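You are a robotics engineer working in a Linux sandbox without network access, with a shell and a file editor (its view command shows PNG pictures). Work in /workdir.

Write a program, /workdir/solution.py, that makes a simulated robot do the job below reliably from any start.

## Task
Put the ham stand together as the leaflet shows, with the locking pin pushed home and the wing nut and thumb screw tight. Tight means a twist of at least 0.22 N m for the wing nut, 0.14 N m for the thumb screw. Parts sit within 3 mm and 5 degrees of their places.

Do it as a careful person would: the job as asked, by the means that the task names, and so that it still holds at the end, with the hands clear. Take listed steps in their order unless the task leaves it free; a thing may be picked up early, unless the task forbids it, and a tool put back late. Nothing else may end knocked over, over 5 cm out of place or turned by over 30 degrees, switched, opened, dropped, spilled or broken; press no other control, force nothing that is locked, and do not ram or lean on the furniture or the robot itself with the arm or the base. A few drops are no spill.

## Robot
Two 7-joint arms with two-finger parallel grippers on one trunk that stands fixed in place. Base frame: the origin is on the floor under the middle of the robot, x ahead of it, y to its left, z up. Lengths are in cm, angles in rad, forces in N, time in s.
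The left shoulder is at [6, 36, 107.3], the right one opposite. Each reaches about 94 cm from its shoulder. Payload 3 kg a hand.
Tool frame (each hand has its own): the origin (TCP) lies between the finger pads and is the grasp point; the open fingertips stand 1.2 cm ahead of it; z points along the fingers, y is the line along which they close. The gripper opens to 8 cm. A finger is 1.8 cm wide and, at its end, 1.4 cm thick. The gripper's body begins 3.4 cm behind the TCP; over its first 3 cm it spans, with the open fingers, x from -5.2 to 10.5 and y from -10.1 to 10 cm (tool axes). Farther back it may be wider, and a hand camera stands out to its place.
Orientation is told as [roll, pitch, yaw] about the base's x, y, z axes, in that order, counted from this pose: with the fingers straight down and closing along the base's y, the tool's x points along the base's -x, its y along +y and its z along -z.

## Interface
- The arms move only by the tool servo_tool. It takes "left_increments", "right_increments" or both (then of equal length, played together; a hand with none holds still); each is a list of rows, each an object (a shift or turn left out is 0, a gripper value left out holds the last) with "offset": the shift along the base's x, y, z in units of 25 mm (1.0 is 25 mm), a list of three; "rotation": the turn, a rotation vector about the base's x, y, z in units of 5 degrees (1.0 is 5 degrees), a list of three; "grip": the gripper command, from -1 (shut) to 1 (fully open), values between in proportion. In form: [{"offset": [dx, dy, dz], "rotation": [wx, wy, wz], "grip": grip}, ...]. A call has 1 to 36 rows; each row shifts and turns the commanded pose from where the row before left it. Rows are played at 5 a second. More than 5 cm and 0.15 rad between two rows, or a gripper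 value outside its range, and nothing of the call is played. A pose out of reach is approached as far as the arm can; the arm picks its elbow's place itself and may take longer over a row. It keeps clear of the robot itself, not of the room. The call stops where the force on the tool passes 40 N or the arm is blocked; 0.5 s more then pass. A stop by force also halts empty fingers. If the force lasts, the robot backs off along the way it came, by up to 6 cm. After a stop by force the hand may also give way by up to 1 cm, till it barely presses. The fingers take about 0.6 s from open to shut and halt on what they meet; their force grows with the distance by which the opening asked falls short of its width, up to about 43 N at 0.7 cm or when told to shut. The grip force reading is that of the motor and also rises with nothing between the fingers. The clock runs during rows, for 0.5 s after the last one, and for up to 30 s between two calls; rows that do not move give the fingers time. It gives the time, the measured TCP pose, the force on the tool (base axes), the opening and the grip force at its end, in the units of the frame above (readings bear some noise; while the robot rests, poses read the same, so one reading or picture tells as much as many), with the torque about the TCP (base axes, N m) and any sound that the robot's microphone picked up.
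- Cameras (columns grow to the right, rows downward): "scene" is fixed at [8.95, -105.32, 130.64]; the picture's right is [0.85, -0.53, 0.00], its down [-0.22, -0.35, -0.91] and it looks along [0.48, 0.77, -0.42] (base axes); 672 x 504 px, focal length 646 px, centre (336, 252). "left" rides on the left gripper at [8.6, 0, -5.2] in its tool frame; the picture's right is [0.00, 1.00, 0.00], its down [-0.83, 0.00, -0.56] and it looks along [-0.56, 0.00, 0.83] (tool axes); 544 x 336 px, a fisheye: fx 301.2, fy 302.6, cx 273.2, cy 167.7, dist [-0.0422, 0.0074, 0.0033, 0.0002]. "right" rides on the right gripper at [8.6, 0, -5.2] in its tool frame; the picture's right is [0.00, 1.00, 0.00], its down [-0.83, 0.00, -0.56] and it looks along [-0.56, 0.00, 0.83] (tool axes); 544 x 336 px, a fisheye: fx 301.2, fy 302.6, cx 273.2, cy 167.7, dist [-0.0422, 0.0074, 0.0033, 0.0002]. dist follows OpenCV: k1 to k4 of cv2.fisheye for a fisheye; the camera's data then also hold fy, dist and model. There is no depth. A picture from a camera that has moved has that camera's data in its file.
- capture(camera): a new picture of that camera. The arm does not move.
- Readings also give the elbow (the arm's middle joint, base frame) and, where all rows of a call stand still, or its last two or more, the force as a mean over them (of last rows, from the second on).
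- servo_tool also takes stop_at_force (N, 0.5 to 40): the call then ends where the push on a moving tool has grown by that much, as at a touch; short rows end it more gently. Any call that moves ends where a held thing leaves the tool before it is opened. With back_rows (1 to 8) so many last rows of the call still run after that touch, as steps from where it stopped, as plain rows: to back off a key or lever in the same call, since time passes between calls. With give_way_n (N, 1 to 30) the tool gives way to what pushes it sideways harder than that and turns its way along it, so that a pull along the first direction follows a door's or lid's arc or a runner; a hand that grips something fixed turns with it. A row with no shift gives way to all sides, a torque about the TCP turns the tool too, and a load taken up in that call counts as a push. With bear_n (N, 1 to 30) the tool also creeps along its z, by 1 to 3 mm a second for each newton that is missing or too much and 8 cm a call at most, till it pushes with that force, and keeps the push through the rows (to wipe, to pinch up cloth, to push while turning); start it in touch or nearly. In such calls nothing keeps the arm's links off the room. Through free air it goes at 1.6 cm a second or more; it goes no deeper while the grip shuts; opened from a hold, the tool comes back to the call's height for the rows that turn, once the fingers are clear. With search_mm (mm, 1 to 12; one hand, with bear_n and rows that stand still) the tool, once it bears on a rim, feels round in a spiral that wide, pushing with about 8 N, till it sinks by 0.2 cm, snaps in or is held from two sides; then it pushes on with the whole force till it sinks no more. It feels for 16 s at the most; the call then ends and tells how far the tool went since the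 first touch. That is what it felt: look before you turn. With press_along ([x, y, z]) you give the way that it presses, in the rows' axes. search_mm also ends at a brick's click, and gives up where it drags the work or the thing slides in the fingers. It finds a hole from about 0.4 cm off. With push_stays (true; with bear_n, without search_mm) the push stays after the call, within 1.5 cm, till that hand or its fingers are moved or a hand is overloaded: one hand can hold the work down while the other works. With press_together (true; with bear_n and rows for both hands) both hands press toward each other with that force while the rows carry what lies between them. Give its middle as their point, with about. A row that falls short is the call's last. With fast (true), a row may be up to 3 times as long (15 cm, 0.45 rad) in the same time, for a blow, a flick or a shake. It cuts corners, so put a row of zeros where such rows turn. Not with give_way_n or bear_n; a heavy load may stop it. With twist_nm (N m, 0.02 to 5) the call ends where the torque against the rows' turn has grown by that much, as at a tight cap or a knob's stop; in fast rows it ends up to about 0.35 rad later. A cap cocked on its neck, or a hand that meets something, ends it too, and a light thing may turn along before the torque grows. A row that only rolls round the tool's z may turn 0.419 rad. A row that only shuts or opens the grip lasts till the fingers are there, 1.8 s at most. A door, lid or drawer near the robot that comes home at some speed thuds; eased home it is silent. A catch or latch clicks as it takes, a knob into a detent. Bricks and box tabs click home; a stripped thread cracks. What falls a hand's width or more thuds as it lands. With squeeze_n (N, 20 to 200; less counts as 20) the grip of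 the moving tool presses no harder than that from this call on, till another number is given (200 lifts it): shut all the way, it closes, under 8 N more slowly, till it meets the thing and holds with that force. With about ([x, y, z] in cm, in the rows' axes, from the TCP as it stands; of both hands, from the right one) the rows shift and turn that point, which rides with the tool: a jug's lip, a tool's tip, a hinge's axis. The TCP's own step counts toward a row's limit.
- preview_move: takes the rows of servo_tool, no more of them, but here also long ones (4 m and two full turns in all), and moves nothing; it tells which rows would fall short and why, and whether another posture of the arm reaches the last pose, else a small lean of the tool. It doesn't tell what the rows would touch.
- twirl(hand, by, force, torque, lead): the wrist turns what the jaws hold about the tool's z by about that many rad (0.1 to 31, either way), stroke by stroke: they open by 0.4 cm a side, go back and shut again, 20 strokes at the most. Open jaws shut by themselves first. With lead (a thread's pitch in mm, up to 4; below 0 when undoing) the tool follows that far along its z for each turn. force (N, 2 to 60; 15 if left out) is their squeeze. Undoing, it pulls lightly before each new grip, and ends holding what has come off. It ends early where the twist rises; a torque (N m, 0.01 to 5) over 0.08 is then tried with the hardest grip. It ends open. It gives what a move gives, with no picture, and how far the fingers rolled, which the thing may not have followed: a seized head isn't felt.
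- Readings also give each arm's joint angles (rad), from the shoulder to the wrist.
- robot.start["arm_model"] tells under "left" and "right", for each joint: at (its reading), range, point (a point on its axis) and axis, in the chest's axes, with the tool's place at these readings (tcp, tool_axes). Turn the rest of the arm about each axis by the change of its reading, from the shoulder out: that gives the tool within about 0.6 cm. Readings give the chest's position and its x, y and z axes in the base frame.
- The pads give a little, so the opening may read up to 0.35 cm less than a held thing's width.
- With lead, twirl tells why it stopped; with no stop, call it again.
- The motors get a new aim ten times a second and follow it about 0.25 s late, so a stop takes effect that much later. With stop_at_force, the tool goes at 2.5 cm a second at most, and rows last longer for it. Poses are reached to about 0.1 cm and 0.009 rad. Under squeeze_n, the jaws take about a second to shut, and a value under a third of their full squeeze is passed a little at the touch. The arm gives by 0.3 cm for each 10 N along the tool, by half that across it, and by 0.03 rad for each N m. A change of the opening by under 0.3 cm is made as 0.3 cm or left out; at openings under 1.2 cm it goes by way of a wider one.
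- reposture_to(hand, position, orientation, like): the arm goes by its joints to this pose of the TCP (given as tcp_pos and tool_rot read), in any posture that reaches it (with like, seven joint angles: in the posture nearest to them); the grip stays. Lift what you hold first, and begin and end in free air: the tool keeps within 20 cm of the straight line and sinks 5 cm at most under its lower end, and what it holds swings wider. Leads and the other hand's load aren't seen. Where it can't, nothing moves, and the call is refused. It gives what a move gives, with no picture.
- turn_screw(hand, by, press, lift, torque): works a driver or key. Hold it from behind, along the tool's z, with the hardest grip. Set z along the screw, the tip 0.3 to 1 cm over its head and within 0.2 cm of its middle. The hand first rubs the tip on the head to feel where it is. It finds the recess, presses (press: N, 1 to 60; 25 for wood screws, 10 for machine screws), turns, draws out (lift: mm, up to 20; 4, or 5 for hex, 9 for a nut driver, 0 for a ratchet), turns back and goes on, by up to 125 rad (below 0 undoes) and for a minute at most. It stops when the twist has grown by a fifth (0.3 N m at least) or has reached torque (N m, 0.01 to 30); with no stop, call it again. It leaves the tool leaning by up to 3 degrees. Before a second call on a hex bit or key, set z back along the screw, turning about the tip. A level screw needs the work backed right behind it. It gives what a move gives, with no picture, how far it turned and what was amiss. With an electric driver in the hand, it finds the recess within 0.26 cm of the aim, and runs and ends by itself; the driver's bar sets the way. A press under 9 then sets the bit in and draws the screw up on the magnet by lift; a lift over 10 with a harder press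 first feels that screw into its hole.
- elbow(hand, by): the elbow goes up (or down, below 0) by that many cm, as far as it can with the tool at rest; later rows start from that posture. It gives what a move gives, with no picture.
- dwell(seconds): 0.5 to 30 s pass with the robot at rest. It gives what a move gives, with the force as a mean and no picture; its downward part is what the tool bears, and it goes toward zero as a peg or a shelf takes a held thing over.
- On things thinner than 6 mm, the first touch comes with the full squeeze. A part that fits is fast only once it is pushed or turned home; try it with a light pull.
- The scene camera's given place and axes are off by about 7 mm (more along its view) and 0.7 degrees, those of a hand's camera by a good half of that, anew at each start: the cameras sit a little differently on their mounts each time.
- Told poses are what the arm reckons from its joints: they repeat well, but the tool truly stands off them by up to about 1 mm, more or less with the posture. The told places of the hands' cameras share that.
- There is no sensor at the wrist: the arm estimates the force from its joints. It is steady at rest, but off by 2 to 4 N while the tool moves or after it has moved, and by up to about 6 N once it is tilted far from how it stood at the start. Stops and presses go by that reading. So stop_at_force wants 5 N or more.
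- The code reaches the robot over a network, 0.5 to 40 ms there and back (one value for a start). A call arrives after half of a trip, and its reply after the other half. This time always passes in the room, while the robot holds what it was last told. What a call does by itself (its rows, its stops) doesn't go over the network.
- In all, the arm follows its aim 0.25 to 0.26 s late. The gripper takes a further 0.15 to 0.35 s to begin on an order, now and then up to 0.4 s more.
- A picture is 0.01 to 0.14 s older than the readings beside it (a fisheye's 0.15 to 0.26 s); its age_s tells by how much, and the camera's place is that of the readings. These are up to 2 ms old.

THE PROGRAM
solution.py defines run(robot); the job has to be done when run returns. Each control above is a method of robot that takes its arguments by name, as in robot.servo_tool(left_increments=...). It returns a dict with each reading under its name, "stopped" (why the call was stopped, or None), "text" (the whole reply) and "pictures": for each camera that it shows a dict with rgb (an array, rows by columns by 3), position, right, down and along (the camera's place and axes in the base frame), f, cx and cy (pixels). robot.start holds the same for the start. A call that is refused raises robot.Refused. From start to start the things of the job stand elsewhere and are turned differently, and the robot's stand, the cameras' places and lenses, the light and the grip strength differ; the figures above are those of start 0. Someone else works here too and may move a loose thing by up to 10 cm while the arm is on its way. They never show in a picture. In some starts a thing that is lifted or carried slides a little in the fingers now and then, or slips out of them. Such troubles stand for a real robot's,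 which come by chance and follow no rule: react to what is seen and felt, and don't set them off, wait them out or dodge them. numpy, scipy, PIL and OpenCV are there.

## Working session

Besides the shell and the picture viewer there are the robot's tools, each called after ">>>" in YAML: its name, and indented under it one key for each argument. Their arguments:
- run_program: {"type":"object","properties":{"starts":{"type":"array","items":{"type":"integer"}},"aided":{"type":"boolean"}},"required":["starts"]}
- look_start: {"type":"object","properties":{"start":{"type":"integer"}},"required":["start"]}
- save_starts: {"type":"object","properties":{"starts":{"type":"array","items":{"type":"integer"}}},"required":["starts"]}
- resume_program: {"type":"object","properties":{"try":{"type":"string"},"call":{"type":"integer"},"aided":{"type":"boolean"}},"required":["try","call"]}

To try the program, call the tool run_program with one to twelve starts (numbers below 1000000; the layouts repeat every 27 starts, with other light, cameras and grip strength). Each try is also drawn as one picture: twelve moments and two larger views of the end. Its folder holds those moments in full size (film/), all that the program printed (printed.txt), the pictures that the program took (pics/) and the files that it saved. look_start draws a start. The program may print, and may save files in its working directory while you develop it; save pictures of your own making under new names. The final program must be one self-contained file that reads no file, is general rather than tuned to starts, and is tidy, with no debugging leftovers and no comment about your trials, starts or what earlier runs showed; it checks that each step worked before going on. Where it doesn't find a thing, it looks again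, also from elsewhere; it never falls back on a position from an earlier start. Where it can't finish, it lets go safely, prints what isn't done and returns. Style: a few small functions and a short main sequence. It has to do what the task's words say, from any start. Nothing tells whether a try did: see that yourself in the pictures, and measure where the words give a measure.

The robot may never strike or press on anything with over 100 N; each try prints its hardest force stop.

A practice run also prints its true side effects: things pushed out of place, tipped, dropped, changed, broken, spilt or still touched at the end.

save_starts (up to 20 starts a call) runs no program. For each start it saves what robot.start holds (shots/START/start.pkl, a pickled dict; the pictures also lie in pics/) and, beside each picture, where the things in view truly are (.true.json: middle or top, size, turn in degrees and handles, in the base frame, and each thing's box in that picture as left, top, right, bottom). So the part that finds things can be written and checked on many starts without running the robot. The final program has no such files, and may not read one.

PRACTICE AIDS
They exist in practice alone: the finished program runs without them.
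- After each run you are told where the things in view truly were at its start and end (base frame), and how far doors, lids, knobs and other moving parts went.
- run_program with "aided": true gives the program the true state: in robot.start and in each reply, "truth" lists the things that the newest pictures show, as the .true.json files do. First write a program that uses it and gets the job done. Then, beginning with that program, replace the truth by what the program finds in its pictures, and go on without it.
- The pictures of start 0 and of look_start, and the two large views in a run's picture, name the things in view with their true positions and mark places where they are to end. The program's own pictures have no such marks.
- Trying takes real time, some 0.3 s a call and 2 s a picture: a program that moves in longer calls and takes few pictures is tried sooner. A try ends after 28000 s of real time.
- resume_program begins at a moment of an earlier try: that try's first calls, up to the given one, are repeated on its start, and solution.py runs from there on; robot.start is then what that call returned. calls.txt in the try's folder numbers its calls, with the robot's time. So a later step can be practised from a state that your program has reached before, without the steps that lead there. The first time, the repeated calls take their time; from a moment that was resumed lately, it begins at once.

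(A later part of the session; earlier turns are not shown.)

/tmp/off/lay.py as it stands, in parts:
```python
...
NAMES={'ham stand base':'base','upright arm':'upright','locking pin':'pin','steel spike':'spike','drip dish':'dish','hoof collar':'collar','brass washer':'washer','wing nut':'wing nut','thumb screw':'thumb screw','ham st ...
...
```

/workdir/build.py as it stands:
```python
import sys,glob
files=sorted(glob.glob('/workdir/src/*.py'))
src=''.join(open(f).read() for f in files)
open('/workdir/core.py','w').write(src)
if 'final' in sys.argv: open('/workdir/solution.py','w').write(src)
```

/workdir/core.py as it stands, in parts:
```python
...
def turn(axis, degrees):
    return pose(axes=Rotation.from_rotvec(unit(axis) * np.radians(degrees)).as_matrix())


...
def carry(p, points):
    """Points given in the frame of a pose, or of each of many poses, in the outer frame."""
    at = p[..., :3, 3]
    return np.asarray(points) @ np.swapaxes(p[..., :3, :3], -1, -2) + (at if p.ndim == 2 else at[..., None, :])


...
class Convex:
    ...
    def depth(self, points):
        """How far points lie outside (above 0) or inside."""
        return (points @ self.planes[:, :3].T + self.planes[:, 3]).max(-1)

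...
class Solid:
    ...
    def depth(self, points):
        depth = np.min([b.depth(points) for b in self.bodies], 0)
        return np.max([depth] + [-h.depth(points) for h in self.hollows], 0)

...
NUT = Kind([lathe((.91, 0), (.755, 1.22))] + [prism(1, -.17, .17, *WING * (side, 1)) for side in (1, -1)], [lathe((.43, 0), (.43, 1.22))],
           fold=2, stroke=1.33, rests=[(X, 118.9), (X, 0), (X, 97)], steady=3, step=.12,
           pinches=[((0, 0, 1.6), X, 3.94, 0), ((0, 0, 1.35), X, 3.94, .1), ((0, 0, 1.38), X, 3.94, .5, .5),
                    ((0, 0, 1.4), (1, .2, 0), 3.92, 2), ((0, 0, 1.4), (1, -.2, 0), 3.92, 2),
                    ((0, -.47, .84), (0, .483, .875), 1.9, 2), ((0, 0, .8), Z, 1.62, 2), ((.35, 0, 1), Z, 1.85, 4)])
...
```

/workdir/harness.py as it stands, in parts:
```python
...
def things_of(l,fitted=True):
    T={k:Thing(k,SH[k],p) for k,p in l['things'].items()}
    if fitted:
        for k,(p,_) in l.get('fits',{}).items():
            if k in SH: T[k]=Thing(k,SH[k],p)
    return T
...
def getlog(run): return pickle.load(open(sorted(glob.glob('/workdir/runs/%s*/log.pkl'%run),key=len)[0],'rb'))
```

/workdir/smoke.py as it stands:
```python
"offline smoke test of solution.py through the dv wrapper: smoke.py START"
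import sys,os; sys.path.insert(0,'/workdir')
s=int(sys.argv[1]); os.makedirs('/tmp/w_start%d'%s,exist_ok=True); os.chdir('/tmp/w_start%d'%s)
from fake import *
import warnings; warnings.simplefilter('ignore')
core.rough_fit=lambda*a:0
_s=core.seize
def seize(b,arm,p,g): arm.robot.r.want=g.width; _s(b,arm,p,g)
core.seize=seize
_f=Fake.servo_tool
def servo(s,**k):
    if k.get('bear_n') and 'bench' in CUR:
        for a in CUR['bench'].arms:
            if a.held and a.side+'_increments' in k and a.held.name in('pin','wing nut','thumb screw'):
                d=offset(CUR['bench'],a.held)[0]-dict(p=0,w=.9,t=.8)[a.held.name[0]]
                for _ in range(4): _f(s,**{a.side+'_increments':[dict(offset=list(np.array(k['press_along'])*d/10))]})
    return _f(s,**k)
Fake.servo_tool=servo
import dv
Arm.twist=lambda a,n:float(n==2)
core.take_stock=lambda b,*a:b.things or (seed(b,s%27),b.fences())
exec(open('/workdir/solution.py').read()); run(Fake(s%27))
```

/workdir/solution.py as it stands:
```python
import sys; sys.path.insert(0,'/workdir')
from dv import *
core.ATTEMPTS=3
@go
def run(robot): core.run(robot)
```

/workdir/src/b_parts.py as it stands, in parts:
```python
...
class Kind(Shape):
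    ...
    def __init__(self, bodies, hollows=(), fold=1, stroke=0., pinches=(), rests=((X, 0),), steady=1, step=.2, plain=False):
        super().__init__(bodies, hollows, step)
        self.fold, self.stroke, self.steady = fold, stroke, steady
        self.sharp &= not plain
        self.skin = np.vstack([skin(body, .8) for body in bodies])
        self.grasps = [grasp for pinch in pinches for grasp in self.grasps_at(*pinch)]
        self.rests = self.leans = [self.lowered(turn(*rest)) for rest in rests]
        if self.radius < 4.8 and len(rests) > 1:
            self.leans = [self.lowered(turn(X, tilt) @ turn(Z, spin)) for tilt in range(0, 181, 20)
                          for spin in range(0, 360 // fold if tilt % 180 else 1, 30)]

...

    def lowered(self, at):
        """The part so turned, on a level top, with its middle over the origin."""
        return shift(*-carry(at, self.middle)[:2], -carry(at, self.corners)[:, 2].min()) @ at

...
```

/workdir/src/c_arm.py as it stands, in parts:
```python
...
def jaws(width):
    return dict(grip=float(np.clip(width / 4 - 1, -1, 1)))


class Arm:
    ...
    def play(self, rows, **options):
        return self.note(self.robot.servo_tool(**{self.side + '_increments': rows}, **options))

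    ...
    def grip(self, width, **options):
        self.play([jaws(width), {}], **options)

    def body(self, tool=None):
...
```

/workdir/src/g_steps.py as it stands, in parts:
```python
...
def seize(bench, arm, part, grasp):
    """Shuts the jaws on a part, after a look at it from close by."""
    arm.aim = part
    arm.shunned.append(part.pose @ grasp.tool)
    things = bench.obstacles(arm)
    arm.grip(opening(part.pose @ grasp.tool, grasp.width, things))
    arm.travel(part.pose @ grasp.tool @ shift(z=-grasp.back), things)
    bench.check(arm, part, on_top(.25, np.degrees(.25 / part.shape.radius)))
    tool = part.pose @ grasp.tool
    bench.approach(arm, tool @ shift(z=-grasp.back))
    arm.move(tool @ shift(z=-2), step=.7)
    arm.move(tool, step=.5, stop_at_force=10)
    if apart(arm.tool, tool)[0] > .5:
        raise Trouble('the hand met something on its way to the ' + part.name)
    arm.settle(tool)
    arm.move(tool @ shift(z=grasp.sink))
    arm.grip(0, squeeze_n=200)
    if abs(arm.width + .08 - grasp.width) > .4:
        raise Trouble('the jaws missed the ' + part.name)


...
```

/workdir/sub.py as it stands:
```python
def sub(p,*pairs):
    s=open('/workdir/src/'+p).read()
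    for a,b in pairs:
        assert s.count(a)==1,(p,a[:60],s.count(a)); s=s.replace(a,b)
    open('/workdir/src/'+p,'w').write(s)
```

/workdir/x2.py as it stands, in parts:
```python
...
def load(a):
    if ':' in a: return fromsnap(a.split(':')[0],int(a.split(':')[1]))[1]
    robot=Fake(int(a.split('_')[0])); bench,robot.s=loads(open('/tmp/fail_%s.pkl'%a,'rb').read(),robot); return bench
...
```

View /tmp/a.png

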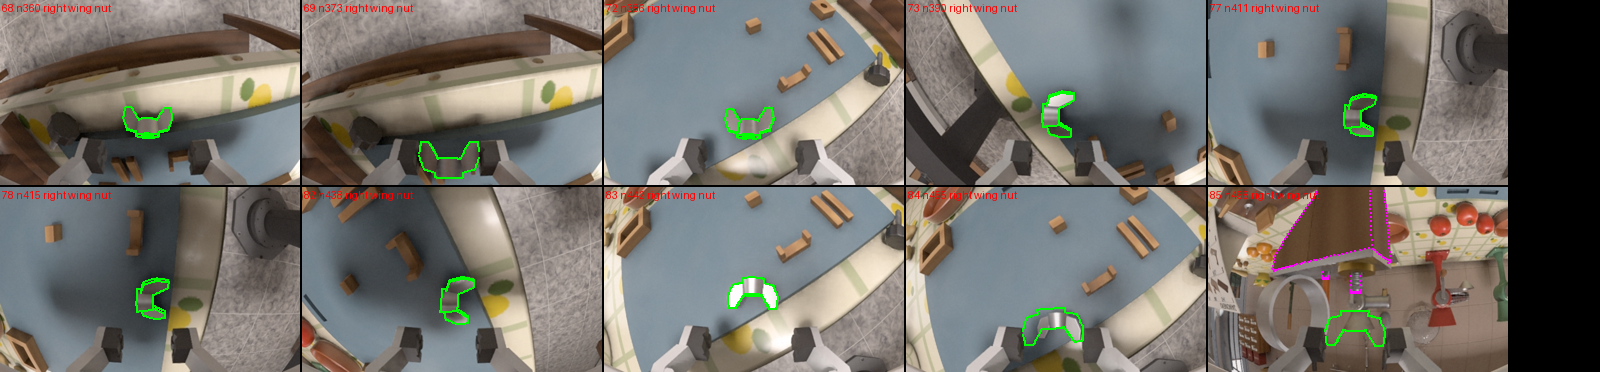

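```bash
cd /workdir && cat > x17.py <<'EOF'
from harness import *
L=getlog('037_start176')
for i in (68,72,73,77,78,82,83,84):
    l=L[i]; T=things_of(l); t=[t for t in l['truth'] if 'wing' in t['name']]
    p=T['wing nut'].pose; print(i,'est tilt %.0f'%np.degrees(np.arccos(p[2,2])),'x-axis z %.2f'%p[2,0],'low %.2f'%carry(p,NUT.corners)[:,2].min(),[(x.get('tilt'),x['yaw'],x['centre']) for x in t])
EOF
python x17.py; cat > x18.py <<'EOF'
from harness import *
import glob
for r in sorted(glob.glob('runs/0[23]*_start*')):
    try: L=pickle.load(open(r+'/log.pkl','rb'))
    except Exception: continue
    last={}; moved=set()
    for i,l in enumerate(L):
        if l['held']: moved.add(l['held'])
        for t in l['truth'] or []:
            n=NAMES.get(t['name'],t['name'])
            if n in('block',) or 'churro' in n or 'tablet' in n or 'bread' in n or t['name'] not in NAMES: continue
            c=np.array(t['centre'])
            if n in last and np.linalg.norm(c-last[n][0])>2 and n not in moved and l['tag']!=n: print(r[5:],n,'v%d->v%d n%d'%(last[n][1],i,l['n']),l['tag'],(c-last[n][0]).round(1))
            last[n]=c,i
EOF
python x18.py | head -50
```

```text
68 est tilt 147 x-axis z 0.00 low 80.03 [(147, -101.0, [57.7, 4.4, 81.1])]
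72 est tilt 97 x-axis z 0.15 low 81.29 [(97, 60.0, [60.6, 12.2, 82.2])]
73 est tilt 97 x-axis z 0.15 low 81.33 [(97, 60.0, [60.6, 12.2, 82.2])]
77 est tilt 96 x-axis z -0.21 low 81.26 [(97, -90.0, [60.5, 12.1, 82.2])]
78 est tilt 96 x-axis z -0.21 low 81.27 [(97, -90.0, [60.5, 12.1, 82.2])]
82 est tilt 95 x-axis z 0.26 low 81.25 [(97, -121.0, [60.5, 11.8, 82.2])]
83 est tilt 95 x-axis z -0.26 low 81.26 [(97, -121.0, [60.5, 11.8, 82.2])]
84 est tilt 97 x-axis z -0.29 low 84.36 [(97, -122.0, [61.0, 12.0, 82.2])]
029_start0 washer v199->v200 n957 upright [-1.   1.8  0. ]
029_start0 thumb screw v199->v200 n957 upright [-0.7  2.3  0. ]
029_start0 board v199->v200 n957 upright [-2.   2.6  0. ]
029_start1 base v88->v89 n413 pin [2.8 0.  0. ]
029_start10 base v185->v186 n1094 thumb screw [3.5 0.  0.3]
029_start10 base v186->v187 n1098 thumb screw [ 2.3 -5.6 -0.3]
029_start2 base v24->v25 n95 first block [2.5 2.8 0. ]
029_start2 base v37->v38 n149 second block [-4.1  5.8  0. ]
030_start1 base v0->v1 n14 None [-2.6  0.6  0. ]
030_start2 base v0->v1 n11 None [-4.3  0.1  0. ]
030_start2 base v1->v2 n14 None [-4.5  1.1  0. ]
031_start1 base v0->v1 n11 None [-2.6  0.5  0. ]
031_start1 base v1->v2 n14 None [-3.7  0.1  0. ]
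031_start1 base v2->v3 n17 None [-4.7 -0.1  0. ]
031_start2 base v0->v1 n11 None [-4.4  0.   0. ]
031_start2 base v1->v2 n14 None [-4.1  0.9  0. ]
033_start2 base v24->v25 n87 None [-3.1  0.5  0. ]
033_start2 base v25->v26 n90 None [-4.6  0.9  0. ]
034_start110 base v24->v25 n87 none [-3.7  0.8  0. ]
034_start110 base v25->v26 n90 none [-4.   0.7  0. ]
034_start111 wing nut v100->v101 n509 washer [-1.4  2.2  0. ]
034_start111 thumb screw v100->v101 n509 washer [ 0.1 -0.1  2.8]
034_start111 thumb screw v101->v102 n512 washer [ 0.  -0.6 -2.8]
034_start111 board v105->v106 n535 washer [2.3 0.  0. ]
034_start114 thumb screw v113->v114 n569 washer [-0.1 -0.1  2.7]
034_start114 board v113->v114 n569 washer [ 0.1 -0.2  2. ]
034_start114 thumb screw v114->v115 n572 washer [-0.2  0.4 -2.7]
034_start114 board v114->v115 n572 washer [-0.6  0.5 -2. ]
035_start112 wing nut v94->v95 n468 washer [0.  0.  3.5]
035_start112 thumb screw v94->v95 n468 washer [0.1 0.1 3.3]
035_start112 board v94->v95 n468 washer [-0.1  0.   2. ]
035_start112 wing nut v95->v96 n471 washer [-3.5  0.5 -4.9]
035_start112 thumb screw v95->v96 n471 washer [ 0.  -0.4 -3.3]
035_start112 board v98->v99 n492 wing nut [ 0.  -0.3 -2. ]
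035_start133 base v21->v22 n80 none [-3.6  0.5  0. ]
035_start133 base v22->v23 n83 none [-4.8  1.   0. ]
035_start133 base v23->v24 n86 none [-5.1  0.7  0. ]
035_start138 thumb screw v72->v73 n400 washer [2.1 0.1 0. ]
035_start138 board v72->v73 n400 washer [2.1 0.  0. ]
035_start141 thumb screw v78->v79 n427 washer [-0.1 -0.1  2.5]
035_start141 thumb screw v79->v80 n430 washer [-0.7  0.  -2.5]
036_start154 base v21->v22 n78 none [-3.   0.2  0. ]
036_start154 base v22->v23 n81 none [-4.   0.3  0. ]
037_start185 collar v12->v13 n45 none [0.1 6.8 0. ]
```

```bash
cd /workdir && export OMP_NUM_THREADS=1 && cp core.py /tmp/core_keep.py && sed -i 's/rests=\[(X, 118.9), (X, 0), (X, 97)\], steady=3/rests=[(X, 118.9), (X, 0), (X, 97)], steady=2/' core.py && (python t15.py win 2 3 14 18 21 12 6 > /tmp/o1.txt 2>&1 & NOISE=2 python t15.py win 2 3 14 18 21 19 25 > /tmp/o2.txt 2>&1; wait); cat /tmp/o1.txt /tmp/o2.txt; python build.py
```

```text
2 82s  SLIDE win:SHOVEFAIL(there is no way to grasp the wing nut an@spin_on/offer/fetch)
3 92s  win:SHOVEFAIL(there is no way to grasp the wing nut an@spin_on/offer/fetch)
14 54s  win:l3(11)r29Tr80Wl10
18 101s  win:SHOVEFAIL(there is no way to grasp the wing nut an@spin_on/offer/fetch)
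21 24s  win:l6(14)Tr80Wl10
12 34s  win:l2l29(7)Tr80Wl16
6 39s  win:l2l29(7)Tr80Wr0
2 83s  SLIDE win:FAIL(there is no way to grasp the wing nut an@spin_on/offer/fetch)
3 93s  win:SHOVEFAIL(there is no way to grasp the wing nut an@spin_on/offer/fetch)
14 50s  win:l3(9)r29Tr80Wr23
18 103s  win:FAIL(there is no way to grasp the wing nut an@spin_on/offer/fetch)
21 24s  win:l6(13)Tr80Wl10
19 39s  SLIDE win:l2l29(7)Tr80Wr32
25 25s  SLIDE win:r28(9)Tr60Wr0
```

```bash
cd /workdir && grep -n "steady=3, step" core.py src/b_parts.py | cut -c1-140; export OMP_NUM_THREADS=1; python - <<'EOF'
import pickle,numpy as np
from core import *
for (k,n),p in pickle.load(open('leaning.pkl','rb')).items():
    if n=='wing nut': print(k,n,'tilt %.0f'%np.degrees(np.arccos(p[2,2])),'roll %.0f'%np.degrees(np.arcsin(p[2,0])),p[:3,3].round(1))
# stable rests of the nut's hull
from scipy.spatial import ConvexHull
pts=np.random.default_rng(0).uniform(NUT.low,NUT.high,(200000,3)); com=pts[NUT.depth(pts)<0].mean(0); print(com.round(2))
H=ConvexHull(NUT.corners)
for s,e in zip(H.simplices,H.equations):
    d=-(e[:3]@com+e[3]); f=com+d*e[:3]; T=H.points[s]
    w=np.linalg.lstsq(np.r_[T.T,np.ones((1,3))],np.r_[f,1],rcond=None)[0]
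    if w.min()>-.02 and e[0]>=-1e-6 and e[1]>=-1e-6: print('tilt %.1f roll %.1f h %.3f'%(np.degrees(np.arccos(-e[2])),np.degrees(np.arcsin(e[0])),d),w.round(2))
EOF
```

```text
core.py:294:           fold=2, stroke=1.33, rests=[(X, 118.9), (X, 0), (X, 97)], steady=3, step=.12,
src/b_parts.py:109:           fold=2, stroke=1.33, rests=[(X, 118.9), (X, 0), (X, 97)], steady=3, step=.12,
2 wing nut tilt 91 roll 25 [52.8  9.9 81. ]
3 wing nut tilt 83 roll 28 [57.8  0.7 81. ]
14 wing nut tilt 147 roll 0 [58.3  4.3 82. ]
18 wing nut tilt 88 roll -25 [52.8 10.9 81. ]
21 wing nut tilt 96 roll -12 [87.6 32.6 80.9]
[-0.   -0.    0.84]
tilt 97.2 roll 14.1 h 0.794 [0.68 0.05 0.27]
tilt 118.6 roll 0.0 h 0.840 [0.02 0.69 0.28]
tilt 118.6 roll 0.0 h 0.840 [ 0.04  0.98 -0.02]
tilt 180.0 roll -0.0 h 1.439 [ 0.51  0.5  -0.01]
tilt 180.0 roll -0.0 h 1.439 [0.5  0.49 0.01]
tilt 97.2 roll 0.0 h 0.792 [0.23 0.52 0.25]
tilt 0.0 roll 0.0 h 0.841 [0.5  0.49 0.01]
tilt 0.0 roll 0.0 h 0.841 [ 0.5   0.51 -0.01]
```

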